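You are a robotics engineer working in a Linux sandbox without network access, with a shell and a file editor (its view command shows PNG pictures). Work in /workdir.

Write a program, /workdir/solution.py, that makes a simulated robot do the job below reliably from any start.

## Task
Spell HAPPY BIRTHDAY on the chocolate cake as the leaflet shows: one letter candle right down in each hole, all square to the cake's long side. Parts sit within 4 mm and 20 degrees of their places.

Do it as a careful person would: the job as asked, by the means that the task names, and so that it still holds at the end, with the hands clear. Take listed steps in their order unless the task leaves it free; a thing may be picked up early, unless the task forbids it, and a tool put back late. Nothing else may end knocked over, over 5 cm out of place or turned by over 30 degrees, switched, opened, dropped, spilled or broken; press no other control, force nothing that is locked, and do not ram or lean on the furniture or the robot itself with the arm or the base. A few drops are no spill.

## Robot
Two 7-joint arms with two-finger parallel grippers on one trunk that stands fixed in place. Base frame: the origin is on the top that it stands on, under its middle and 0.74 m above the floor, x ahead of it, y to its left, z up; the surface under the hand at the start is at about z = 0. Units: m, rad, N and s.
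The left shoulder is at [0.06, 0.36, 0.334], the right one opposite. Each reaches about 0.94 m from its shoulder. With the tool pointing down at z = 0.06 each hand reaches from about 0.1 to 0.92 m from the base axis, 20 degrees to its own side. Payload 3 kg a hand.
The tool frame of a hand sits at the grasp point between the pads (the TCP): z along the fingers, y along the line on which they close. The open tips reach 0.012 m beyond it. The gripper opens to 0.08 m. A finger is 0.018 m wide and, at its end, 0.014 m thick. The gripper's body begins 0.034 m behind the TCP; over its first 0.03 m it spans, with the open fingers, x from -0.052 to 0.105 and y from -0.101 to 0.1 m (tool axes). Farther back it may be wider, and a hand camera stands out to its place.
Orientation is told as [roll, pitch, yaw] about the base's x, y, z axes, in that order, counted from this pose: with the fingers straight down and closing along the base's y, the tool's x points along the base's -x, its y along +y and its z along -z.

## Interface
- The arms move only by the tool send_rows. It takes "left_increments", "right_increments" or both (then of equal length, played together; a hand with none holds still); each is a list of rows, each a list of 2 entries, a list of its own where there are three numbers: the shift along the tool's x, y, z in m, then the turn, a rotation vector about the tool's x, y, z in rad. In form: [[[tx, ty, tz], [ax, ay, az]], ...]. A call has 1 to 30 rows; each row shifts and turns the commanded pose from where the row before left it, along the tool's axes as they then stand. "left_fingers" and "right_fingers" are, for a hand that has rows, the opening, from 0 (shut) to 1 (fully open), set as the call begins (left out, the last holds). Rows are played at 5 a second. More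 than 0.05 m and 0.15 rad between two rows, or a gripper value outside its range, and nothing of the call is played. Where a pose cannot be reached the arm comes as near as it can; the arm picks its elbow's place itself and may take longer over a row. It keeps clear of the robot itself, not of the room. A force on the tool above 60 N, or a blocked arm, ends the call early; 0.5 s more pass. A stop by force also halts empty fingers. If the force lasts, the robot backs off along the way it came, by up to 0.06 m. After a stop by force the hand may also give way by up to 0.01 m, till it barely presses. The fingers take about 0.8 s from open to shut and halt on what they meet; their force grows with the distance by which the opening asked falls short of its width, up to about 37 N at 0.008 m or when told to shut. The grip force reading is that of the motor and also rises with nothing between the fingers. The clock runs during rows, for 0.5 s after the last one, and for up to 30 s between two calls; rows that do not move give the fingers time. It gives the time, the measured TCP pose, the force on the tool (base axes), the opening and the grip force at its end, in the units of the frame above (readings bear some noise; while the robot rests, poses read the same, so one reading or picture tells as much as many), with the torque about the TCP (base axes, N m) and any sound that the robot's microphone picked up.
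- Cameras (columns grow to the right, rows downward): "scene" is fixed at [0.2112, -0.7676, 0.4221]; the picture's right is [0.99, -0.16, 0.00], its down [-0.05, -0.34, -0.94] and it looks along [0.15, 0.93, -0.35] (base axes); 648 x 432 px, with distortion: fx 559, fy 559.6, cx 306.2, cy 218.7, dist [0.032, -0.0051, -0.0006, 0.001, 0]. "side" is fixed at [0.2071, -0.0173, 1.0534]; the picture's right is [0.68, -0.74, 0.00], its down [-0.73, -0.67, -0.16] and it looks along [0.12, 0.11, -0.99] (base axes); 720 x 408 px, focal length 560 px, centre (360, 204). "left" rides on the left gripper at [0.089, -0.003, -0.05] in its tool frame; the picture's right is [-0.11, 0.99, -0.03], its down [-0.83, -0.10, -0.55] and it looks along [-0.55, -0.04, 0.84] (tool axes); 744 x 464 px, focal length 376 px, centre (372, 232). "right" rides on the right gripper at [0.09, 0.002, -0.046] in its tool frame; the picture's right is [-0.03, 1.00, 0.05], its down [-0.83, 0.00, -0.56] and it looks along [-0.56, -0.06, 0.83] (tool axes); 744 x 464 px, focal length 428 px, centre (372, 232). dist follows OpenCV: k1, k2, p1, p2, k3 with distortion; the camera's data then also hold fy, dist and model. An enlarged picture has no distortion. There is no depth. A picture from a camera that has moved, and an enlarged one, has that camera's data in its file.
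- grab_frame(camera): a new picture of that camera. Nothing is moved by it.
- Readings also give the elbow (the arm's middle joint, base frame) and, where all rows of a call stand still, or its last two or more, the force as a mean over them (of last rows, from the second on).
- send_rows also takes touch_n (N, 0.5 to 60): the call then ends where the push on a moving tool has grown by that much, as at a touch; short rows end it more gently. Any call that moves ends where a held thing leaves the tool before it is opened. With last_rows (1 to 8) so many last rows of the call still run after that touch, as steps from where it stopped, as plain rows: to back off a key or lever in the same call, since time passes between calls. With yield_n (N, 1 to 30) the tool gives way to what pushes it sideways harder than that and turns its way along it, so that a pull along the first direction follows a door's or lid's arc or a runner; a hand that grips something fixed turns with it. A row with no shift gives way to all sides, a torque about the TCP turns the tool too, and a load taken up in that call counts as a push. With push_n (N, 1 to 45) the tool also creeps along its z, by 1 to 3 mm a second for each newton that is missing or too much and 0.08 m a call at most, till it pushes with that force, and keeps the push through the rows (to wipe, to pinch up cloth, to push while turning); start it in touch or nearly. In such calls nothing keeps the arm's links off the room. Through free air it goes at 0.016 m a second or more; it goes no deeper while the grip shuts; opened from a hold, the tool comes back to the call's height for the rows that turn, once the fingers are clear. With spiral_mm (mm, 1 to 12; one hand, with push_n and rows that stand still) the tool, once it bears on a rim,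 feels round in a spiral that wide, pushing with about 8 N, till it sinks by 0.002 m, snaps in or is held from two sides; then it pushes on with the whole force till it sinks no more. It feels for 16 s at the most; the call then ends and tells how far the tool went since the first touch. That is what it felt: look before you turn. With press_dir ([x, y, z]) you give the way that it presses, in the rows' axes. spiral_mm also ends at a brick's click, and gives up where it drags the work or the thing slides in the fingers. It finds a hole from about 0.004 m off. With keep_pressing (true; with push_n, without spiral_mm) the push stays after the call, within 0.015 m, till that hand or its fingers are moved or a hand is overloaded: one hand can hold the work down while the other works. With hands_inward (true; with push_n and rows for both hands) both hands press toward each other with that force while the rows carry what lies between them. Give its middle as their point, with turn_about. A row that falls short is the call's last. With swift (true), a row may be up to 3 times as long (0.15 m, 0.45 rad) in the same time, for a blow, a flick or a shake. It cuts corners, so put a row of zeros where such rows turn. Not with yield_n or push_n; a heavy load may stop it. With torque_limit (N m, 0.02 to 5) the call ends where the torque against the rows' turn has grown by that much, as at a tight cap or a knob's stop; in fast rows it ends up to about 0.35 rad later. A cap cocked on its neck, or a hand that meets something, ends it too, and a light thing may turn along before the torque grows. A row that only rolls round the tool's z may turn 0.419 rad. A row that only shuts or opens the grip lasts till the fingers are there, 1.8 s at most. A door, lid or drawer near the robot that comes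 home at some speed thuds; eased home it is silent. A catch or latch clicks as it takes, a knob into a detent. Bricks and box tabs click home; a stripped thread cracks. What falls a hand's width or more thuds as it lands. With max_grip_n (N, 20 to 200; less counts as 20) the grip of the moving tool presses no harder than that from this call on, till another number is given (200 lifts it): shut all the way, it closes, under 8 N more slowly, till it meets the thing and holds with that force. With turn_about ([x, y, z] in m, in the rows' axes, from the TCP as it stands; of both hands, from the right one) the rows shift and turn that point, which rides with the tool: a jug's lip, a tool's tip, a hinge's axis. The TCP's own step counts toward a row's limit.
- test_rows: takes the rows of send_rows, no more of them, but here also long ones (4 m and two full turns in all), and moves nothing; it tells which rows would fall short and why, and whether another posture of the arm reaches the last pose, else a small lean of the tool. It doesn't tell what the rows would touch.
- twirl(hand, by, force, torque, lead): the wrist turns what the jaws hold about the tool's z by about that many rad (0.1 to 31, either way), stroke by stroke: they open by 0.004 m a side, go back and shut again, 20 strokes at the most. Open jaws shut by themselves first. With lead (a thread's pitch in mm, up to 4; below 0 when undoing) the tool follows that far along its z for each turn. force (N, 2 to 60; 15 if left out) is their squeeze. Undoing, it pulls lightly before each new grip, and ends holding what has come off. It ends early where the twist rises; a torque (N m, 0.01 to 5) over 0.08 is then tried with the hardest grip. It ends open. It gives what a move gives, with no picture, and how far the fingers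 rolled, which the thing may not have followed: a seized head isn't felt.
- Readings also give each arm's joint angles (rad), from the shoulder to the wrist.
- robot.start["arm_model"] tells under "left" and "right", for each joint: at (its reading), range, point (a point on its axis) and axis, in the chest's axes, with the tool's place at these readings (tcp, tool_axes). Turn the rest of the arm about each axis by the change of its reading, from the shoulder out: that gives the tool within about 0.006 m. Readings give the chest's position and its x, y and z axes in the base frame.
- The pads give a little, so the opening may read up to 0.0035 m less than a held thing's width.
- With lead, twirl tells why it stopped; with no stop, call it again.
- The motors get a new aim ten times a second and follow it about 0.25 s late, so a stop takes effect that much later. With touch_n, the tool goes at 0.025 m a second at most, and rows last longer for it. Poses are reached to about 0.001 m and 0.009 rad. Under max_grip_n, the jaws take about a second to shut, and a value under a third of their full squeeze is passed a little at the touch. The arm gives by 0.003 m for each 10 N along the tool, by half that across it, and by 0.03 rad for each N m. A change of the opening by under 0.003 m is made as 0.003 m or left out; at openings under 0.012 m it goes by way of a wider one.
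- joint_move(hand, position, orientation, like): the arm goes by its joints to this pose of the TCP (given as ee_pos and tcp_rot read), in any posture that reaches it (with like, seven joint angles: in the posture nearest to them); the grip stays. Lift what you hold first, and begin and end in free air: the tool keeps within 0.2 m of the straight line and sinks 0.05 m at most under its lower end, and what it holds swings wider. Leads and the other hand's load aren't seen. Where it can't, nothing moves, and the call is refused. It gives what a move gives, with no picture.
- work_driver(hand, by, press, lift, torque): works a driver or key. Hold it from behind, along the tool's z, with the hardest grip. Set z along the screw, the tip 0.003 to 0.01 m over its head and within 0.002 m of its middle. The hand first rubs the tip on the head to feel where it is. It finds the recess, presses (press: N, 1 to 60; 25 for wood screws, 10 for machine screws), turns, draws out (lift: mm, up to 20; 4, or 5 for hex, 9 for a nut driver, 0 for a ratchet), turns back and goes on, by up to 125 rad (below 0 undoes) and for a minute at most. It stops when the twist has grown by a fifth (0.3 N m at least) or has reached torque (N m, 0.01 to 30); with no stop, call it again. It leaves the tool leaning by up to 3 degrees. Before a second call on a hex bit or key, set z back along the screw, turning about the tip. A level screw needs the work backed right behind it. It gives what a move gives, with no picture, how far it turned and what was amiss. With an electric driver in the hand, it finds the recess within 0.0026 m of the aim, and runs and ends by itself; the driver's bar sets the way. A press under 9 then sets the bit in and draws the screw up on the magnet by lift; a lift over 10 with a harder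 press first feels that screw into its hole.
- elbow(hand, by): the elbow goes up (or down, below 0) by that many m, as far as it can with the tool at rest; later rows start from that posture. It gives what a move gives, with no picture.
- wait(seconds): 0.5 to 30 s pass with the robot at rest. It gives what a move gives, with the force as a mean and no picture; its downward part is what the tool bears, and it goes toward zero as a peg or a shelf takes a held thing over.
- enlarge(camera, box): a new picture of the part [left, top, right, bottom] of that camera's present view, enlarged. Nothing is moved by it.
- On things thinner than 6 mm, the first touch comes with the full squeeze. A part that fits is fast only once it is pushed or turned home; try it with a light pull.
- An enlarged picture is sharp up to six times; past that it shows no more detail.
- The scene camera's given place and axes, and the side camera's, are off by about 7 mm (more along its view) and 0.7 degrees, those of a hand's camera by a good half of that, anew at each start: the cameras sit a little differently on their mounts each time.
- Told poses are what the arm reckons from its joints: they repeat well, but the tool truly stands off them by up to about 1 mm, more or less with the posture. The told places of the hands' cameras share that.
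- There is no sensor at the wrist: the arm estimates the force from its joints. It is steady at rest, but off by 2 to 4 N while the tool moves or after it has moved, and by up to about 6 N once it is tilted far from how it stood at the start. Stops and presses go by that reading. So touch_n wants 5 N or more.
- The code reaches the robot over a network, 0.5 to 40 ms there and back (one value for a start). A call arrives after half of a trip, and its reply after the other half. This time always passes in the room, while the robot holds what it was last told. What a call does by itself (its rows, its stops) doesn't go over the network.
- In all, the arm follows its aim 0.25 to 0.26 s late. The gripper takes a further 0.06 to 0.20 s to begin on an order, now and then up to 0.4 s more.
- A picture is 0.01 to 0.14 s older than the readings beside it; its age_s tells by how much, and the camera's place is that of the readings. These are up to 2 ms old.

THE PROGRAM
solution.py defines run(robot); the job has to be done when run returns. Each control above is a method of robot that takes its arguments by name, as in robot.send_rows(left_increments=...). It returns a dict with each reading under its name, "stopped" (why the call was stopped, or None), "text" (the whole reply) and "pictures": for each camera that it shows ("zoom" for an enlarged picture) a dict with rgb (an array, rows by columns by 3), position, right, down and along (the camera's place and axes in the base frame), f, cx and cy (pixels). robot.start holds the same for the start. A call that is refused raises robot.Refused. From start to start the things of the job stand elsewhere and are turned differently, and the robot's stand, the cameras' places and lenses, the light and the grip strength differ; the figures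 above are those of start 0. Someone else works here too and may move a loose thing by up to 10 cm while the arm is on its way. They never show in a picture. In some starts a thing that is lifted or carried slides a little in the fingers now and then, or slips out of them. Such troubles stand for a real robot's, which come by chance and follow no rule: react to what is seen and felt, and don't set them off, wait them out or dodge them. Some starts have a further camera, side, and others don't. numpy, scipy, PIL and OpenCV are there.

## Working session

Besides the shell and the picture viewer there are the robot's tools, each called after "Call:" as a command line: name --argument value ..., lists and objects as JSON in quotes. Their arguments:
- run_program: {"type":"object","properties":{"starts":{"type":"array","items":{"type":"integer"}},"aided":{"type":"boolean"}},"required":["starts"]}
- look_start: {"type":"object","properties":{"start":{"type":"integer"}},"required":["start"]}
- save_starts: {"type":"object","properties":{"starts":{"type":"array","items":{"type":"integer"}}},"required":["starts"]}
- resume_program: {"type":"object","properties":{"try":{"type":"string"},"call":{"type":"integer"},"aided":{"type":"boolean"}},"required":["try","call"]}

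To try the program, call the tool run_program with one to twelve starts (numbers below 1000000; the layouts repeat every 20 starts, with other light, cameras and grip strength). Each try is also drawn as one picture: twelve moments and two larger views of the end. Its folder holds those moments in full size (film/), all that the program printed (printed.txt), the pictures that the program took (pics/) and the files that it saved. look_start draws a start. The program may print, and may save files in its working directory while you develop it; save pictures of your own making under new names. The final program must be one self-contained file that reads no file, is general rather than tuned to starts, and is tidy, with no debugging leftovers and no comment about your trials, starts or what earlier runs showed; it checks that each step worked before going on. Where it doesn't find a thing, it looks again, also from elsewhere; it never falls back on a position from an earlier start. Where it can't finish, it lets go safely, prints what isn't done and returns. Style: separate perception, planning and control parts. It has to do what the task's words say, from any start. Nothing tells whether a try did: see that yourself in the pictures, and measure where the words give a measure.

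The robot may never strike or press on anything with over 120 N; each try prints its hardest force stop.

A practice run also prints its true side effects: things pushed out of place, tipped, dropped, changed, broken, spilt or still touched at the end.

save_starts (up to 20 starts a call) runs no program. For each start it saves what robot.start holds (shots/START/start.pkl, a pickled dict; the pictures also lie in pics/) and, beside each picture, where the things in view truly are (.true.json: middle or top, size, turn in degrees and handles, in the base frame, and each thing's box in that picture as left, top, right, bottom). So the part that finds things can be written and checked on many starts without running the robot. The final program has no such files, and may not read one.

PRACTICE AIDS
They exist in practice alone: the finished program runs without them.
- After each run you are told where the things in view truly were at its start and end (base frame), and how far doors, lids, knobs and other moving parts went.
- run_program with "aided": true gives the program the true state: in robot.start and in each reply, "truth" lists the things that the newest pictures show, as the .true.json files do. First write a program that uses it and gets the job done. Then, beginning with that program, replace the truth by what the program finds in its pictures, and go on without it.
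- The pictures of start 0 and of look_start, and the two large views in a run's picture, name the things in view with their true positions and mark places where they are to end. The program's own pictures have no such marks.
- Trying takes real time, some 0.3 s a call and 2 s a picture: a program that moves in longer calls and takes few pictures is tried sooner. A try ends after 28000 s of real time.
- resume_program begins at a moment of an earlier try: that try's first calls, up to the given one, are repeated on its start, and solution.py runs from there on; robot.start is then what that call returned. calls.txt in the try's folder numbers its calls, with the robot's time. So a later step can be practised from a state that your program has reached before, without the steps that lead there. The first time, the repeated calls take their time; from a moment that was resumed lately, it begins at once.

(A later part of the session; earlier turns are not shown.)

```bash
cd /workdir && cat src/f_control.py src/g_job.py
```

```text
# ======================================================================================
# Control
# ======================================================================================

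class Rig:
    """The two arms: their readings and their moves."""

    def __init__(self, robot):
        self.robot, self.reading = robot, robot.start
        chest = Pose(self.reading["chest position"])
        self.chain = {hand: Chain(robot.start["arm_model"][hand], chest) for hand in HANDS}
        self.aim = {hand: self.tool(hand) for hand in HANDS}        # the commanded poses, which rows add to

    def tool(self, hand):
        R = Rotation.from_euler("xyz", self.reading[hand + "_tcp_rot"]).as_matrix() @ TOOL_DOWN
        return Pose(self.reading[hand + "_ee_pos"], R)

    def joints(self, hand):
        return np.array(self.reading[hand + "_joint angles"])

    def width(self, hand):
        return self.reading[hand + "_width"]

    def order(self, control, hand, goal, arguments):
        """Gives an order that should bring the tool to the goal, and checks that it did."""
        try:
            self.reading = control(**arguments)
        except self.robot.Refused as refusal:
            raise Refusal(f"the {hand} arm refused a move: {refusal}")
        tool = self.tool(hand)
        if self.reading["stopped"] or np.linalg.norm(goal.p - tool.p) > 4 * MM or goal.angle_to(tool) > 0.04:
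            self.aim[hand] = tool
            raise Setback(f"the {hand} arm fell short: {self.reading['stopped'] or 'out of reach'}")
        self.aim[hand] = goal

    def rows_through(self, hand, goals, speed):
        rows = []
        for start, goal in zip([self.aim[hand], *goals], goals):
            shift, rotation = goal.p - start.p, rotvec_of(start.R.T @ goal.R)
            count = np.ceil(max(5 * np.linalg.norm(shift) / speed, np.linalg.norm(rotation) / 0.06))
            count = int(np.clip(count, 1, 30 // len(goals)))
            rows += [[((start.R @ turn(rotation * k / count)).T @ shift / count).tolist(), (rotation / count).tolist()]
                     for k in range(count)]
        return {hand + "_increments": rows}

    def can_reach(self, hand, *goals):
        return "every row is in reach" in self.robot.test_rows(**self.rows_through(hand, goals, 0.06))["text"]

    def line(self, hand, *goals, speed=0.08, **options):
        self.order(self.robot.send_rows, hand, goals[-1], {**self.rows_through(hand, goals, speed), **options})

    def fingers(self, hand, opening, **options):
        rest = {hand + "_increments": [[[0, 0, 0], [0, 0, 0]]] * 4, hand + "_fingers": opening / 0.08}
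        self.order(self.robot.send_rows, hand, self.aim[hand], {**rest, **options})

    def hop(self, hand, posture, halvings=1):
        """A short move by the joints. If the robot refuses it, it is made in halves, and then in a straight line."""
        goal = self.chain[hand].pose(posture)
        angles = Rotation.from_matrix(goal.R @ TOOL_DOWN).as_euler("xyz")
        try:
            self.order(self.robot.joint_move, hand, goal,
                       dict(hand=hand, position=goal.p.tolist(), orientation=angles.tolist(), like=posture.tolist()))
        except Refusal:
            if halvings:
                for stage in ((self.joints(hand) + posture) / 2, posture):
                    self.hop(hand, stage, halvings - 1)
            elif self.can_reach(hand, goal):
                self.line(hand, goal)
            else:
                raise

    def follow(self, hand, path):
        """Goes along a path of postures in short hops; gives up, with False, where the arm strays from it."""
        stages = []
        for a, b in zip(path, path[1:]):
            hops = int(np.abs((b - a) * [1, 1, 1, 1, 0.6, 0.8, 0.4]).max() / 0.7) + 1
            stages += list(np.linspace(a, b, hops + 1)[1:])
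        for posture in stages:
            self.hop(hand, posture)
            if posture is not stages[-1] and np.abs(self.joints(hand) - posture).max() > 0.3:
                return False
        return True


class Eyes:
    """The two hand cameras."""

    def __init__(self, rig):
        self.rig = rig
        self.lens = {hand: rig.robot.start["pictures"][hand] for hand in HANDS}
        self.told_mount = {hand: rig.tool(hand).inv() @ told_camera(self.lens[hand]) for hand in HANDS}
        self.correction = {hand: Pose() for hand in HANDS}
        self.fixed_cameras = [Box(Pose(shot["position"]), np.full(3, 0.04))
                              for name, shot in rig.robot.start["pictures"].items() if name not in HANDS]

    def mount(self, hand):
        return self.told_mount[hand] @ self.correction[hand]

    def preview(self, hand, tool, opening):
        """The geometry of the picture that the camera would take with the tool at this pose."""
        lens = self.lens[hand]
        return Picture(lens["rgb"], tool @ self.mount(hand), lens["f"], np.array([lens["cx"], lens["cy"]]) - 0.5, hand,
                       hand_boxes(tool, opening, self.mount(hand))[:-2])

    def look(self, hand, backgrounds=(), at=None):
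        """A new picture, enlarged to just hold the given points."""
        rig, other = self.rig, OTHER[hand]
        whole = self.preview(hand, rig.tool(hand), rig.width(hand))
        size = np.array(whole.rgb.shape[1::-1])
        pixels = np.array([(0, 0), size]) if at is None else whole.project(at).clip(0, size)
        half = size * max((np.ptp(pixels, axis=0) / size).max(), 1 / 6) / 2
        if half[0] > 0.45 * size[0]:
            shot = rig.robot.grab_frame(camera=hand)["pictures"][hand]
        else:
            middle = np.clip((pixels.min(0) + pixels.max(0)) / 2, half, size - half)
            shot = rig.robot.enlarge(camera=hand, box=np.r_[middle - half, middle + half].tolist())["pictures"]["zoom"]
        return Picture(shot["rgb"], told_camera(shot) @ self.correction[hand], shot["f"],
                       np.array([shot["cx"], shot["cy"]]) - 0.5, hand,
                       whole.blinds + hand_boxes(rig.tool(other), rig.width(other), self.mount(other)),
                       colour_cast(shot["rgb"], [GREY, *backgrounds]))


# ======================================================================================
# The job
# ======================================================================================

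GRIP_FORCE = 20
ATTEMPTS, PATIENCE = 8, 24      # how many attempts a letter gets, and how many setbacks the whole job takes
FLAT_STATIONS, STEEP_STATIONS = ((32, 0.26), (36, 0.3), (40, 0.26)), ((88, 0.22), (84, 0.28))
CANDLE_STATIONS = ((58, 0.3), (58, 0.4), (45, 0.5))


class Job:
    def __init__(self, robot):
        self.rig = Rig(robot)
        self.eyes = Eyes(self.rig)
        self.scene = Scene()
        self.planner = Planner(self.rig, self.eyes, self.scene)
        self.load = None
        self.trim = {hand: Pose() for hand in HANDS}    # how the rings last set each camera right
        self.calibrated = self.up_to_date = self.clear = False
        self.surveys = self.setbacks = 0

    # ----- getting about

    def holds(self, hand):
        return bool(self.load) and self.load.hand == hand

    def travel(self, hand, posture):
        for _ in range(6):
            path = self.planner.route(hand, posture, self.load)
            if path is None:
                break
            if self.rig.follow(hand, path):
                return
        raise Refusal(f"the {hand} arm found no clear way")

    def rest(self, hand):
        if np.linalg.norm(self.rig.tool(hand).p - self.rig.chain[hand].pose(REST).p) > 0.01:
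            try:
                self.travel(hand, REST)
            except Refusal:
                for each in (OTHER[hand], hand):
                    self.travel(each, REST)

    def go_alone(self, hand, posture):
        self.rest(OTHER[hand])
        self.travel(hand, posture)

    def get_clear(self):
        """Opens the fingers that hold nothing, and draws both hands up into free air."""
        rig = self.rig
        for hand in sorted(HANDS, key=lambda each: -rig.aim[each].p[2]):
            if not self.holds(hand) and not IDLE_OPENING - MM < rig.width(hand) < 0.06:
                rig.fingers(hand, IDLE_OPENING)
            way = next((way for way in self.planner.ways_up(hand) if rig.can_reach(hand, *way)), None)
            if way:
                rig.line(hand, *way, speed=0.04)
        self.clear = True

    def look(self, hand, at=None):
        return self.eyes.look(hand, self.scene.backgrounds if self.scene.stands else (), at)

    def look_from(self, views, at=None):
        pictures = []
        for hand, posture in views:
            self.go_alone(hand, posture)
            pictures.append(self.look(hand, at))
        if len(pictures) < 2:
            raise OutOfView("too few views were within reach")
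        return pictures

    def look_around(self, points):
        """Close pictures of these points, from three sides."""
        free = [hand for hand in HANDS if not self.holds(hand)]
        for hands in (free, HANDS):
            views = self.planner.views_around(hands, points.mean(0), 3, CANDLE_STATIONS, self.setbacks)
            if len(views) == 3:
                break
        return self.look_from(views, points)

    def look_at_hole(self, hand, hole, also):
        """A picture of the hole and these points, with its camera set right by the rings that it shows."""
        scene, cake = self.scene, self.scene.cake
        target = cake.holes[hole]
        picture = self.look(hand, np.vstack([around(target, 0.03), also]))
        covers = scene.things() + [self.carried().box(2 * MM)]
        expected = [number for number in scene.empty_holes if np.linalg.norm(cake.holes[number] - target) < 0.07
                    and picture.sees(cake.holes[number] + 1.3 * RING_RIM, covers).all()]
        tolerance = MM + 0.016 * np.linalg.norm(picture.camera.p - target)
        pixels, numbers = match_rings(picture, cake, scene.empty_holes, target, 0.08, tolerance)
        if len(numbers):
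            self.trim[hand] = registration(picture, cake.holes[numbers], pixels, target)
        return picture.remounted(self.trim[hand]), len(numbers), len(expected)

    # ----- taking stock

    def take_stock(self):
        """Finds the cake, the leaflet, the stands and the candles that are still to be set."""
        scene, attempt = self.scene, self.surveys
        self.surveys += 1
        overviews = self.look_from([(hand, q) for hand in HANDS for q in self.planner.overviews(hand, attempt)])
        overviews = self.survey_cake(overviews, attempt)
        covers = [scene.leaflet, scene.cake.box()]
        scene.stands, wood = find_stands(overviews, scene.cake, covers)
        if not scene.on_cake:
            scene.wood, scene.chocolate = wood, chocolate_tint(overviews, scene.cake)
        self.survey_candles(covers)
        for letter in self.missing_letters():
            self.survey_fallen(letter, overviews)
        self.up_to_date = True

    def fit_cake(self, pictures, cake):
        """Fits the cake, and at first the cameras' mounts too; gives the pictures with their cameras put right."""
        for tolerance in (28 * MM, 8 * MM):
            cake, shifts = adjust_cake(pictures, cake, self.scene.empty_holes, tolerance, not self.calibrated)
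            pictures = [picture.remounted(shifts[picture.hand]) for picture in pictures]
            for hand in HANDS:
                self.eyes.correction[hand] = self.eyes.correction[hand] @ shifts[hand]
        self.scene.move_cake(cake)
        return pictures

    def survey_cake(self, overviews, attempt):
        scene = self.scene
        centre, scales = WORK_CENTRE, np.arange(0.86, 1.13, 0.02)
        if self.calibrated:
            centre, scales = np.array([*WORK_CENTRE[:2], scene.cake.pose.p[2]]), [scene.cake.scale]
        score, cake = max((find_cake(picture, centre, scales, scene.empty_holes) for picture in overviews), key=first)
        if score < 1.3:
            raise Surprise("the cake was not found")
        overviews = self.fit_cake(overviews, cake)
        self.survey_leaflet(overviews)
        if not self.calibrated:
            views = [view for hand, stations in product(HANDS[::-1], (FLAT_STATIONS, STEEP_STATIONS))
                     for view in self.planner.views_around([hand], cake.pose.p, 2, stations, attempt)]
            overviews = self.fit_cake(overviews + self.look_from(views), scene.cake)[:len(overviews)]
            self.survey_leaflet(overviews)
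            self.calibrated = True
        return overviews

    def survey_leaflet(self, overviews):
        leaflet = find_leaflet(stereo_points(overviews), self.scene.cake)
        if not leaflet:
            raise Surprise("the leaflet was not found")
        self.scene.leaflet = leaflet

    def missing_letters(self):
        known = [*self.scene.off_cake, *self.scene.on_cake.values()] + ([self.load.candle] if self.load else [])
        return list((Counter(GREETING) - Counter(candle.letter for candle in known)).elements())

    def survey_candles(self, covers):
        scene, scale, sightings = self.scene, self.scene.cake.scale, []
        for stand in scene.stands:
            pictures = self.look_around(stand.pose(np.array(list(product((-1, 1), repeat=3))) * stand.half) + 0.03 * Z)
            sightings += [(*spot, pictures) for spot in find_spots(pictures, stand, scale, scene.wood, covers)]
        scene.off_cake = []
        scene.off_cake = read_spots(sightings, self.missing_letters(), scene.colours, scale, scene.backgrounds, covers)
        if len(scene.off_cake) == len(GREETING):
            scene.colours = {candle.letter: candle.colour for candle in scene.off_cake}

    def survey_fallen(self, letter, overviews):
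        scene = self.scene
        for place in find_patches(overviews, scene, letter):
            candle = Candle(Shape(letter, scene.cake.scale), Pose(place), np.array(scene.colours[letter]))
            with suppress(OutOfView):
                fit = locate_fallen(candle, self.look_around(around(place, 0.06)), scene.backgrounds, scene.things() + scene.supports())
                if fit.support > 0.5:
                    scene.off_cake.append(replace(candle, pose=fit.pose))
                    return

    # ----- taking a candle

    def fetch(self, hole):
        """Takes a candle for this hole."""
        rig, scene, load = self.rig, self.scene, self.planner.picking(hole)
        hand, candle = load.hand, load.candle
        self.go_alone(hand, load.source.posture)
        top = rig.aim[hand]
        if abs(rig.width(hand) - load.opening) > 3 * MM:
            rig.fingers(hand, load.opening)
        if not rig.can_reach(hand, load.grasp.shifted(LIFT * Z), load.grasp):
            raise Setback(f"the {hand} arm can't get down to the {candle.letter}")
        for height, care in ((LIFT, {}), (0, {"touch_n": 9})):
            picture = self.look(hand, around(candle.middle, 0.04))
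            fit = confirm_place(candle, picture, scene.backgrounds, scene.things(candle))
            if fit.support < 0.4:
                scene.remove(candle)
                raise Surprise(f"the {candle.letter} is no longer where it was")
            candle.pose = fit.pose
            rig.line(hand, load.grasp.shifted(height * Z), **care)
        self.close_on(load)
        scene.remove(candle)
        rig.line(hand, rig.aim[hand].shifted(LIFT * Z), speed=0.025)
        rig.line(hand, top)

    def close_on(self, load):
        with suppress(Setback):
            self.rig.fingers(load.hand, 0, max_grip_n=GRIP_FORCE)
            if abs(self.rig.width(load.hand) - load.width + MM) < min(3 * MM, load.width / 2):
                self.load = load
                return
        self.rig.fingers(load.hand, load.opening)
        raise Surprise(f"the fingers didn't close squarely on the {load.candle.letter}")

    def hand_over(self, hole):
        """Passes a candle that is held by its spike to the other hand, which takes it by its faces."""
        rig, giver = self.rig, self.load.hand
        offering, waiting, taken = self.planner.handover(self.load, hole)
        self.go_alone(giver, offering)
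        self.travel(taken.hand, waiting)
        rig.fingers(taken.hand, taken.opening)
        back = rig.aim[taken.hand]
        try:
            rig.line(taken.hand, taken.tool_for(self.carried().pose), touch_n=9)
            self.close_on(taken)
            rig.fingers(giver, IDLE_OPENING)
        finally:
            rig.line(taken.hand, back, speed=0.04)

    def has_lost_load(self):
        return bool(self.load) and self.rig.width(self.load.hand) < self.load.width / 3

    def carried(self):
        if self.has_lost_load():
            raise Surprise(f"the {self.load.candle.letter} has slipped out")
        return replace(self.load.candle, pose=self.rig.tool(self.load.hand) @ self.load.held)

    def let_go(self):
        load, self.load = self.load, None
        self.rig.fingers(load.hand, load.opening)

    # ----- setting it

    def check_slide(self, hole):
        """Sees, with the holding hand's camera, whether the candle has slid down and the cake is still in place."""
        load, tool, candle = self.load, self.rig.tool(self.load.hand), self.carried()
        picture, rings, expected = self.look_at_hole(load.hand, hole, around([candle.pose.p, candle.middle], 0.04))
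        if rings < expected / 2 - 1:
            raise Surprise("the cake is no longer where it was")
        fit = locate_held(candle, tool, [picture], self.scene.backgrounds, self.scene.things(), (0, 22 * MM), 0)
        slide = candle.pose.p[2] - fit.pose.p[2]
        if fit.support + fit.spike_support[0] > 0.8 and slide > 4 * MM:
            load.held = tool.inv() @ candle.pose.shifted(-slide * Z)

    def measure_load(self, placing):
        """Measures how the hovering candle sits in the fingers. The free hand takes further views while it's unclear."""
        load, tool, candle = self.load, self.rig.tool(self.load.hand), self.carried()
        region = around([candle.pose.p, candle.middle], 0.035)
        sights, telling = [self.look_at_hole(load.hand, placing.hole, region)], []
        for extra in range(4):
            if extra:
                self.travel(OTHER[load.hand], self.planner.watch_posture(load, placing, telling))
            sights.append(self.look_at_hole(OTHER[load.hand], placing.hole, region))
            pictures = [picture for picture, rings, _ in sights if rings or picture.hand == load.hand]
            if sum(3 * rings - expected for _, rings, expected in sights) <= 0:
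                if extra:
                    raise Surprise("the cake is no longer where it was")
                continue
            for slide, pivot in ((6 * MM, 0.2), (14 * MM, 1.0)):
                fit = locate_held(candle, tool, pictures, self.scene.backgrounds, self.scene.things(), (slide, slide), pivot)
                if is_pinned_down(fit, pictures):
                    load.held = tool.inv() @ fit.pose
                    return
            telling = [picture for picture, support in zip(pictures, fit.spike_support) if support > 0.6]
        raise Setback(f"the spike of the {candle.letter} doesn't show clearly")

    def line_up(self, placing):
        """Brings the candle to hang upright beside its hole."""
        load = self.load
        for _ in range(3):
            self.rig.line(load.hand, load.tool_for(placing.hover), touch_n=7)
            self.measure_load(placing)
            turned = self.carried().pose.angle_to(placing.hover)
            if turned > np.radians(10):
                raise Setback(f"the {load.candle.letter} has turned in the fingers")
            if turned < np.radians(4):
                return

    def insert(self, placing):
        """Leads the spike along its row, across to its hole, and down."""
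        rig, load, seat = self.rig, self.load, placing.seat
        hand, depth, row = load.hand, CAKE_DEPTH * self.scene.cake.scale, self.scene.cake.pose.R[:, 0]
        way = [placing.hover.shifted(row * (row @ (seat.p - placing.hover.p))), seat.shifted((depth + 8 * MM) * Z)]
        if not rig.can_reach(hand, *map(load.tool_for, way + [seat.shifted(RELEASE_HEIGHT * Z)])):
            raise Setback(f"the {hand} arm can't get down to the hole")
        rig.line(hand, *map(load.tool_for, way), speed=0.04)

        def lower(height, speed, touch):
            place = seat.p + height * Z - rig.tool(hand).R @ load.held.p
            rig.line(hand, Pose(place, rig.aim[hand].R), speed=speed, touch_n=touch)

        try:
            lower(depth + 2.5 * MM, 0.015, 6)
            lower(depth - 6 * MM, 0.006, 6)
            if has_keeled_over(self.carried(), rig.tool(hand), self.look(OTHER[hand], around(way[1].p, 0.035))):
                raise Setback(f"the {load.candle.letter} missed its hole")
            lower(RELEASE_HEIGHT, 0.015, 8)
        except Setback:     # a candle that is well down, or has slipped right over its hole, is left to the inspection
            if not self.has_lost_load() and self.carried().pose.p[2] > seat.p[2] + 0.6 * depth:
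                raise

    def plant(self, hole):
        """Sets the carried candle in its hole, or in a spare one if it has to be gripped anew."""
        rig, load, hand = self.rig, self.load, self.load.hand
        placing = self.planner.planting(load, hole)
        self.go_alone(hand, placing.posture)
        top, placing.posture = rig.aim[hand], rig.joints(hand)
        self.travel(OTHER[hand], self.planner.watch_posture(load, placing, ()))
        self.check_slide(placing.hole)
        self.line_up(placing)
        self.insert(placing)
        self.scene.on_cake[placing.hole] = candle = replace(load.candle, pose=placing.seat)
        self.let_go()
        rig.line(hand, rig.aim[hand].shifted((top.p[2] - rig.aim[hand].p[2]) * Z))
        self.inspect(placing.hole, [self.look(each, around(candle.middle, 0.045)).remounted(self.trim[each]) for each in HANDS])

    def inspect(self, hole, pictures):
        """Sees how the candle in this hole sits; where that isn't right, it takes a closer look."""
        scene, candle = self.scene, self.scene.on_cake[hole]
        scene.done.discard(hole)
        for closer in (False, True):
            if closer:
                pictures = self.look_around(around(candle.middle, 0.05))
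            fit = locate_seated(candle, pictures, scene.backgrounds, scene.things(candle))
            if fit.support > 0.5 and abs(fit.pose.p[2] - candle.pose.p[2]) < 2.5 * MM and fit.pose.angle_to(candle.pose) < np.radians(12):
                if scene.cake.reads_right(hole, candle):
                    scene.done.add(hole)
                return
        if fit.support < 0.4:
            scene.remove(candle)
            raise Surprise(f"the {candle.letter} isn't in its hole")
        candle.pose = fit.pose

    def put_back(self):
        """Returns a candle that can't be set to where it stood; one that had fallen goes to a place with more room."""
        load = self.load if self.load.source and self.load.candle.upright else self.planner.laying(self.load)
        self.go_alone(load.hand, load.source.posture)
        self.rig.line(load.hand, load.grasp.shifted(LIFT * Z), touch_n=7)
        try:
            self.rig.line(load.hand, load.grasp.shifted(MM * Z), speed=0.015, touch_n=7)
        finally:
            self.let_go()
            self.clear = self.up_to_date = False

    # ----- the whole

    def attempt(self, step, *arguments):
        """Takes a step with the hands in free air, and notes what a setback leaves to be put right."""
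        try:
            if not self.clear:
                self.get_clear()
            step(*arguments)
            return True
        except Setback as setback:
            print(f"Setback: {setback}")
            self.setbacks += 1
            self.clear = False
            self.up_to_date &= not (self.has_lost_load() or isinstance(setback, Surprise))
            if self.has_lost_load():
                self.load = None
            return False

    def transfer(self, hole):
        if not self.up_to_date:
            self.take_stock()
        if not self.load:
            self.fetch(hole)
        wanted = self.load.candle.letter == GREETING[hole]
        if wanted and self.load.by_spike:
            self.hand_over(hole)
        if wanted and self.load.candle.upright:
            self.plant(hole)
        else:
            self.put_back()

    def set_letter(self, hole):
        self.planner.tried.clear()
        for count in range(ATTEMPTS):
            if hole in self.scene.done or self.setbacks >= PATIENCE:
                break
            self.up_to_date &= count != ATTEMPTS // 2
            self.attempt(self.transfer, hole)
        for _ in range(3):
            if self.load:
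                self.attempt(self.put_back)

    def review(self):
        pictures = self.look_around(around(self.scene.cake.holes + 0.02 * Z, 0.03))
        for hole in sorted(self.scene.done):
            self.inspect(hole, pictures)

    def run(self):
        holes = range(len(GREETING))
        for _ in range(2):
            for hole in holes:
                self.set_letter(hole)
            if self.scene.done and self.attempt(self.review) and len(self.scene.done) == len(holes):
                break
        for hand, _ in product(HANDS, range(2)):
            self.attempt(self.rest, hand)
        undone = [f"{GREETING[hole]} (place {hole + 1})" for hole in holes if hole not in self.scene.done]
        print("Not set: " + ", ".join(undone) if undone else "HAPPY BIRTHDAY stands on the cake.")


def run(robot):
    Job(robot).run()
```

```bash
cd /workdir && F='s/ +/ /g; s/^ ?([0-9]+) [0-9]+ [0-9]+\/ ?[0-9]+/\1/; s/array//g'; sed -n "151,175p" runs/035_start408/log.txt | sed -E "$F" | cut -c1-200; ls runs/035_start408 | grep -E "setback"; cat tmp/ld.py; cat tmp/devtail.py | head -120
```

```text
259 send_ [ 0.385 -0.106 0.18 ] 0.0086 [0.6, -2.7, -1.0] []
262 joint [ 0.366 -0.129 0.182] 0.0086 [2.0, -0.2, 0.1] []
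262 hole 4 True top [ 0.276 0.365 0.747 2.135 -0.342 0.721 -3.32 ] watch [ 0.152 -0.155 -0.091 2.526 0.371 1.014 -2.188] [0.266 0.105 0.173]
265 rings left 5 of 3 [-0.4 -0. -0.3] [ 0.1 -0.4 0.2]
265 locate_held Y sup 0.96 [0.93] tip [ 1.9 -0.3 1.5] mid [ 1.3 -0.3 1.5] rot [ 0. -0.8 0. ] 
266 send_ [ 0.365 -0.13 0.112] 0.0086 [2.4, -1.5, 3.0] []
267 rings left 3 of 3 [-0.8 0.1 -0. ] [-0.1 -0.9 1. ]
268 rings right 5 of 3 [0.2 0.2 0.2] [-1. -0.2 -1.1]
268 locate_held Y sup 0.84 [0.78 0.64] tip [-0.7 0.2 -0.6] mid [-1.3 -0.2 -0.6] rot [ 0.5 -0.9 0. ] 
268 locate_held Y sup 0.84 [0.78 0.64] tip [-0.7 0.2 -0.6] mid [-1.3 -0.2 -0.6] rot [ 0.5 -0.9 0. ] 
268 hole 4 True top [ 0.276 0.365 0.747 2.135 -0.342 0.721 -3.32 ] watch [-0.484 -1.114 -0.016 2.828 0.222 1.509 -1.688] [ 0.367 -0.182 0.328]
271 rings right 5 of 3 [0. 0.3 0. ] [-1.9 -0.3 -1.1]
271 locate_held Y sup 0.82 [0.77 0.6 0.86] tip [-0.2 0.2 -0.1] mid [-0.5 0.1 -0.1] rot [ 0.2 -0.4 -0.2] 
273 send_ [ 0.386 -0.107 0.108] 0.0086 [-0.1, -2.4, -0.1] []
274 send_ [ 0.386 -0.107 0.104] 0.0086 [0.3, -2.6, 0.4] []
275 send_ [ 0.385 -0.107 0.093] 0.0086 [0.6, -2.5, 1.0] []
277 send_ [ 0.385 -0.107 0.079] 0.0086 [2.0, -1.7, 0.0] []
281 seated Y sup 0.93 [] tip [-0.1 -0.3 1. ] mid [1.9 0.3 1. ] rot [-0.7 2.7 0.2] 
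281 PICK 5 B right [ 0.273 0.267 -0.003] w 9 spin 0 tilt 0.0 1.08 [ 0.775 0.583 0.538 1.741 -0.363 0.918 0.163]
288 confirm B sup 0.91 [] tip [0.5 0.8 0. ] mid [0.3 0.1 0. ] rot [ 1. -0.3 0.5] 
290 confirm B sup 0.94 [] tip [-0.8 -0.3 0. ] mid [-0.8 0.2 0. ] rot [-0.6 -0. 0.8] 
293 send_ [0.273 0.268 0.082] 0.0086 [1.4, -0.9, -1.5] []
294 send_ [0.273 0.267 0.18 ] 0.0086 [0.8, -1.3, -1.4] []
295 joint [0.302 0.162 0.225] 0.0086 [0.6, -0.8, -0.3] []
296 joint [0.324 0.045 0.181] 0.0086 [0.8, -1.3, -1.0] []
d0201_setback.pkl
d0256_setback.pkl
import pickle,glob,cv2,numpy as np,sys,time
sys.path.insert(0,'/workdir/tmp')
from kin0 import things,start
np.set_printoptions(suppress=True,linewidth=170,precision=4)
def load(path):
    L=pickle.load(open(path+'/log.pkl','rb'))
    for e in L: e['pic']['rgb']=cv2.imdecode(e['pic']['rgb'],1)
    return L
SETS={0:'/workdir/runs/005_start0',**{i:f'/workdir/runs/006_start{i}' for i in(4,7,8,9,10,12,16,18)}}
def mont(ims,cols,sc=1,out='/workdir/tmp/m.png'):
    h,w=ims[0].shape[:2]
    ims=[cv2.resize(i if i.ndim==3 else np.dstack([i]*3),(int(w*sc),int(h*sc)),interpolation=cv2.INTER_AREA) for i in ims]
    while len(ims)%cols: ims.append(ims[0]*0)
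    cv2.imwrite(out,np.vstack([np.hstack(ims[r:r+cols]) for r in range(0,len(ims),cols)])[...,::-1])
def src(*fs):
    for f in fs: exec(compile(open(glob.glob(f'/workdir/src/{f}*.py')[0]).read(),f,'exec'),globals())
def toolof(e,h=None):
    r=e['reading'];h=h or e['hand']
    return Pose(r[h+'_ee_pos'],Rotation.from_euler('xyz',r[h+'_tcp_rot']).as_matrix()@TOOL_DOWN)
def picof(e,fix=None):
    p=e['pic']; c=told_camera(p)
    return Picture(p['rgb'],c@fix if fix else c,p['f'],np.array([p['cx'],p['cy']])-0.5,e['hand'])
def overlay(pic,cand,pose=None,covers=(),size=200,reach=0.03,spike=False,at=None):
    pose=pose or cand.pose; c=replace(cand,pose=pose)
    v=CandleView(pic,c,[WOOD,CHOCOLATE] if 'PAL' not in globals() else PAL,list(covers),0.003)
    u=pic.project(c.middle if at is None else at); k=size/(2*reach/pic.pixel_size(c.middle))
    M=np.array([[-k,0,size/2+k*u[0]],[0,-k,size/2+k*u[1]]]); im=cv2.warpAffine(pic.rgb,M,(size,size))
    for sp in [False]+[True]*spike:
        P,N,o,w=v.edges(pose,0.0015,sp)
        for q,oo,ww in zip(pic.project(P)@M[:,:2].T+M[:,2],o,w):
            cv2.circle(im,tuple(np.rint(q).astype(int).tolist()),0 if size<300 else 1,(0,255,0) if ww>0.5 and abs(oo)<max(0.0005,v.grain) else (255,255,255) if ww>0.5 else (0,0,255),-1)
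    return im
def srcall():
    for f in sorted(glob.glob('/workdir/src/*.py')): exec(compile(open(f).read(),f,'exec'),globals())
_SH={}
def thaw(x):
    if isinstance(x,tuple) and len(x) and isinstance(x[0],str):
        if x[0]=='@jpg': return cv2.imdecode(x[1],1)
        if x[0]=='@shape':
            if x[1:] not in _SH: _SH[x[1:]]=Shape(*x[1:])
            return _SH[x[1:]]
        if x[0]=='@obj':
            o=object.__new__(globals()[x[1]]); o.__dict__.update(thaw(x[2])); return o
    if isinstance(x,(list,tuple)): return type(x)(thaw(v) for v in x)
    if isinstance(x,dict): return {k:thaw(v) for k,v in x.items()}
    return x
def D(pat): return thaw(pickle.load(open(sorted(glob.glob('/workdir/runs/'+pat+'*'))[0],'rb')))
class FakeRobot:
    class Refused(Exception): pass
    def __init__(s,i): s.start=start(i)
def world(pat,i):
    "planner in the state of a setback dump"
    scene,ld,corr,reading,pics=D(pat); rig=Rig(FakeRobot(i)); eyes=Eyes(rig); eyes.correction=corr; rig.reading=reading
    return Planner(rig,eyes,scene),ld,pics
def mounts(run):
    M={}
    for f in sorted(glob.glob(f'/workdir/runs/{run}/d*_locate_held.pkl')):
        c,tool,pics,*_=thaw(pickle.load(open(f,'rb'))); M.setdefault(pics[0].hand,tool.inv()@pics[0].camera)
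        if len(M)==2: return M
def world2(run,f):
    P,ld,pics=world(f'{run}/{f}',int(run.split('start')[1])%20)
    P.eyes.told_mount=mounts(run); P.eyes.correction={h:Pose() for h in HANDS}
    return P,ld,pics


import time, pickle, traceback, functools
np.set_printoptions(suppress=True, linewidth=200, precision=3)
LOG=open('log.txt','w'); T0=time.time(); JOB=[None]; TRUTH={}; NCALL=[0]; NDUMP=[0]
def log(*a): print('%4d %5.0f %4.0f/%4.0f'%(NCALL[0],JOB[0].rig.reading['t'] if JOB[0] else 0,time.process_time(),time.time()-T0),*a,file=LOG,flush=True)
class Spy:
    def __init__(s,r): s._r=r; s.start=r.start; s.Refused=r.Refused
    def __getattr__(s,n):
        f=getattr(s._r,n)
        def g(**k):
            NCALL[0]+=1; r=f(**k); j=JOB[0]
            if r.get('truth'): TRUTH['now']=r['truth']
            snd=[l for l in r.get('text','').split('\n') if 'sound' in l or 'heard' in l]
            if snd or r.get('stopped'): log('   !!',n,r.get('stopped'),snd)
            if n=='joint_move':
                dq=np.abs(np.subtract(r[k['hand']+'_joint angles'],k['like'])).max()
                if dq>0.3: log('   stray',k['hand'],np.array(k['like']),r[k['hand']+'_joint angles'])
            if j and j.load and n in('send_rows','joint_move'):
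                h=j.load.hand
                if k.get('hand')==h or h+'_increments' in k:
                    T=Pose(r[h+'_ee_pos'],Rotation.from_euler('xyz',r[h+'_tcp_rot']).as_matrix()@TOOL_DOWN)
                    ts=[t for t in r.get('truth',[]) if t['name'][:8]=='letter '+j.load.candle.letter.lower() and np.linalg.norm(t['centre']-T.p)<0.05]
                    if VERBOSE or 'touch_n' in k: log('     ',n[:5],T.p,r[h+'_width'],r[h+'_ft_force'],[((T.local(t['centre'])*1000).round(1),t['tilt']) for t in ts])
            return r
        return g
def truth_err(c,pose):
    m=pose(Z*c.shape.length/2); ts=[t for t in TRUTH.get('now',[]) if t['name'][:8]=='letter '+c.letter.lower()]
    if not ts: return ''
    t=min(ts,key=lambda t:np.linalg.norm(t['centre']-m)); return f"true err {((m-t['centre'])*1000).round(1)} tilt {t['tilt']} yaw {t['yaw']}"
def freeze(x):
    if isinstance(x,np.ndarray) and x.ndim==3 and x.dtype==np.uint8: return ('@jpg',cv2.imencode('.jpg',x,[cv2.IMWRITE_JPEG_QUALITY,97,cv2.IMWRITE_JPEG_SAMPLING_FACTOR,cv2.IMWRITE_JPEG_SAMPLING_FACTOR_444])[1])
    if isinstance(x,Shape): return ('@shape',x.letter,x.scale)
    if isinstance(x,(list,tuple)): return type(x)(freeze(v) for v in x)
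    if isinstance(x,dict): return {k:freeze(v) for k,v in x.items()}
    if type(x).__name__ in('Pose','Box','Picture','Candle','Cake','Scene','Load','Fit','Descent','Placing'): return ('@obj',type(x).__name__,freeze(x.__dict__))
    return x
def dump(name,args):
    f=f'd{NCALL[0]:04d}_{name}.pkl'; pickle.dump(freeze(args),open(f,'wb')); return f
def wrap(owner,name,after):
    f=owner[name] if isinstance(owner,dict) else getattr(owner,name)
    @functools.wraps(f)
    def g(*a,**k):
        r=f(*a,**k); after(r,*a); return r
    if isinstance(owner,dict): owner[name]=g
    else: setattr(owner,name,g)
def fitlog(name):
    def after(r,c,*a):
        o=c.pose.inv()@r.pose
        log(' ',name,c.letter,'sup %.2f'%r.support,np.round(r.spike_support,2),'tip',(o.p*1000).round(1),'mid',((o(c.shape.middle)-c.shape.middle)*1000).round(1),'rot',np.degrees(rotvec_of(o.R)).round(1),truth_err(c,r.pose)); dump(name,(c,*a))
    return after
G=globals()
wrap(G,'confirm_place',fitlog('confirm')); wrap(G,'locate_seated',fitlog('seated')); wrap(G,'locate_held',fitlog('locate_held'))
wrap(G,'locate_fallen',fitlog('fallen')); wrap(G,'find_patches',lambda r,*a:(log('  patches',a[2],r),dump('patches',a)))
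wrap(Planner,'handover',lambda r,*a:log('HANDOVER',r[0],r[1],r[2].held.R[2],r[2].held.R[0])); wrap(Planner,'laying',lambda r,*a:log('LAY',r.candle.middle,r.source.cost))
wrap(G,'find_cake',lambda r,*a:log('  find_cake %.2f'%r[0],r[1] and r[1].pose.p))
wrap(G,'adjust_cake',lambda r,*a:log('  cake',r[0].pose.p*1000,np.degrees(rotvec_of(r[0].pose.R))[2].round(1),round(r[0].scale,4),[(s.p*1000).round(1) for s in r[1].values()]))
wrap(G,'find_leaflet',lambda r,*a:log('  leaflet',r and (r.pose.p,r.half)))
wrap(G,'find_stands',lambda r,*a:(log('  stands',[(b.pose.p,b.half) for b in r[0]],r[1]),dump('find_stands',a)))
wrap(G,'read_spots',lambda r,*a:(log('  candles',len(r),'of',len(a[1]),' '.join(f'{c.letter}{(c.pose.p[:2]*1000).round()}' for c in r)),dump('read_spots',([(t,c,[id(p) for p in P]) for t,c,P in a[0]],{id(p):p for s in a[0] for p in s[2]},*a[1:],JOB[0].scene))))
wrap(Planner,'picking',lambda r,p,hole:log('PICK',hole,GREETING[hole],r.hand,r.candle.pose.p,'w %.0f'%(r.width*1000),'spin',round(np.degrees(r.spin)),'tilt',np.degrees(angle_between(r.held.R[:,2],-Z)).round(),round(r.source.cost,2),r.source.posture))
wrap(Planner,'watch_posture',lambda r,p,load,pl,*a:log('  hole',pl.hole,pl.own_view,'top',pl.posture,'watch',r,(p.rig.chain[OTHER[load.hand]].pose(r)(p.eyes.mount(OTHER[load.hand]).p)-pl.hover.p)@p.scene.cake.pose.R))
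wrap(Job,'look_at_hole',lambda r,j,h,*a:log('    rings',h,r[1],'of',r[2],(j.trim[h].p*1000).round(1),(rotvec_of(j.trim[h].R)*1000).round(1)))
wrap(G,'has_keeled_over',lambda r,*a:r and dump('keel',a))
wrap(Planner,'views_around',lambda r,p,h,t,*a:log('  views',[(h,(p.rig.chain[h].pose(q)(p.eyes.mount(h).p)-t).round(2)) for h,q in r]))
_init=Setback.__init__
def _sb(s,*a): _init(s,*a); log('SETBACK',type(s).__name__,*a,[JOB[0].rig.joints(h) for h in HANDS]); dump('setback',(JOB[0].scene,JOB[0].load,JOB[0].eyes.correction,{k:v for k,v in JOB[0].rig.reading.items() if k!='pictures'},LAST[-2:]))
Setback.__init__=_sb
LAST=[]
wrap(Eyes,'look',lambda r,*a:(LAST.append(r),len(LAST)>2 and LAST.pop(0)))
VERBOSE=True
DROPS={}
def _drop(r,j,hole):
    where=DROPS.pop(hole,None)
    if where and j.load.candle.upright:
        h=j.load.hand; rg=np.random.default_rng()
        if where=='cake': j.go_alone(h,j.planner.planting(j.load,hole).posture)
        j.rig.line(h,j.rig.aim[h]@Pose(R=turn([rg.choice([-1,1])*rg.uniform(0.03,0.2),rg.normal(0,0.05),0])))
        j.rig.fingers(h,0.03); j.rig.fingers(h,0); j.carried()
wrap(Job,'fetch',_drop)
MOVES={}
_M={1:('cake',0.008),2:('stand',0.012),4:('cake',0.018),5:('stand',0.03),7:('cake',0.05),8:('stand',0.08),10:('cake',0.09),12:('cake',0.025)}
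_rg=np.random.default_rng()
def _shove(about,d):
    T=Pose(about+d*direction(_rg.uniform(0,6.28),0),turn(Z*_rg.normal(0,d*1.5)))@Pose(about).inv(); log('MOVE',T(about)-about); return T
def _mvcake(r,j,hole):
    if MOVES.get(hole,'x')[0]=='cake':
        c=j.scene.cake; j.scene.move_cake(Cake(_shove(c.pose.p,MOVES.pop(hole)[1])@c.pose,c.scale))
wrap(Job,'fetch',_mvcake)
_fetch=Job.fetch
def _mvstand(j,hole):
    if MOVES.get(hole,'x')[0]=='stand':
        d=MOVES.pop(hole)[1]
        for s in j.scene.stands:
            T=_shove(s.pose.p,d)
            for c in j.scene.off_cake:
                if s.distance(c.pose.p)<0.01: c.pose=T@c.pose
            s.pose=T@s.pose
    _fetch(j,hole)
Job.fetch=_mvstand
FORCE_SPIN=False
_pick=Planner.picking; _PG=list(FACE_GRIPS); _SG=list(OBLIQUE_GRIPS)
def _forced(p,hole):
    if FORCE_SPIN and not p.tried and not any(p.candidates(hole)[:2]):
        FACE_GRIPS[:]=[(d+3,h,t) for d,h,t in _PG]
        ok=[g for g in _SG if g[1]%90==45]
        OBLIQUE_GRIPS[:]=[(k*0.3,*ok[i][1:]) for k,i in enumerate(_rg.permutation(len(ok)))]
    else: FACE_GRIPS[:]=_PG; OBLIQUE_GRIPS[:]=_SG
    return _pick(p,hole)
Planner.picking=_forced
def run(robot):
    JOB[0]=Job(Spy(robot))
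    try: JOB[0].run()
    except Exception: log(traceback.format_exc()); raise
    finally: dump('end',JOB[0].scene); log('END')
```

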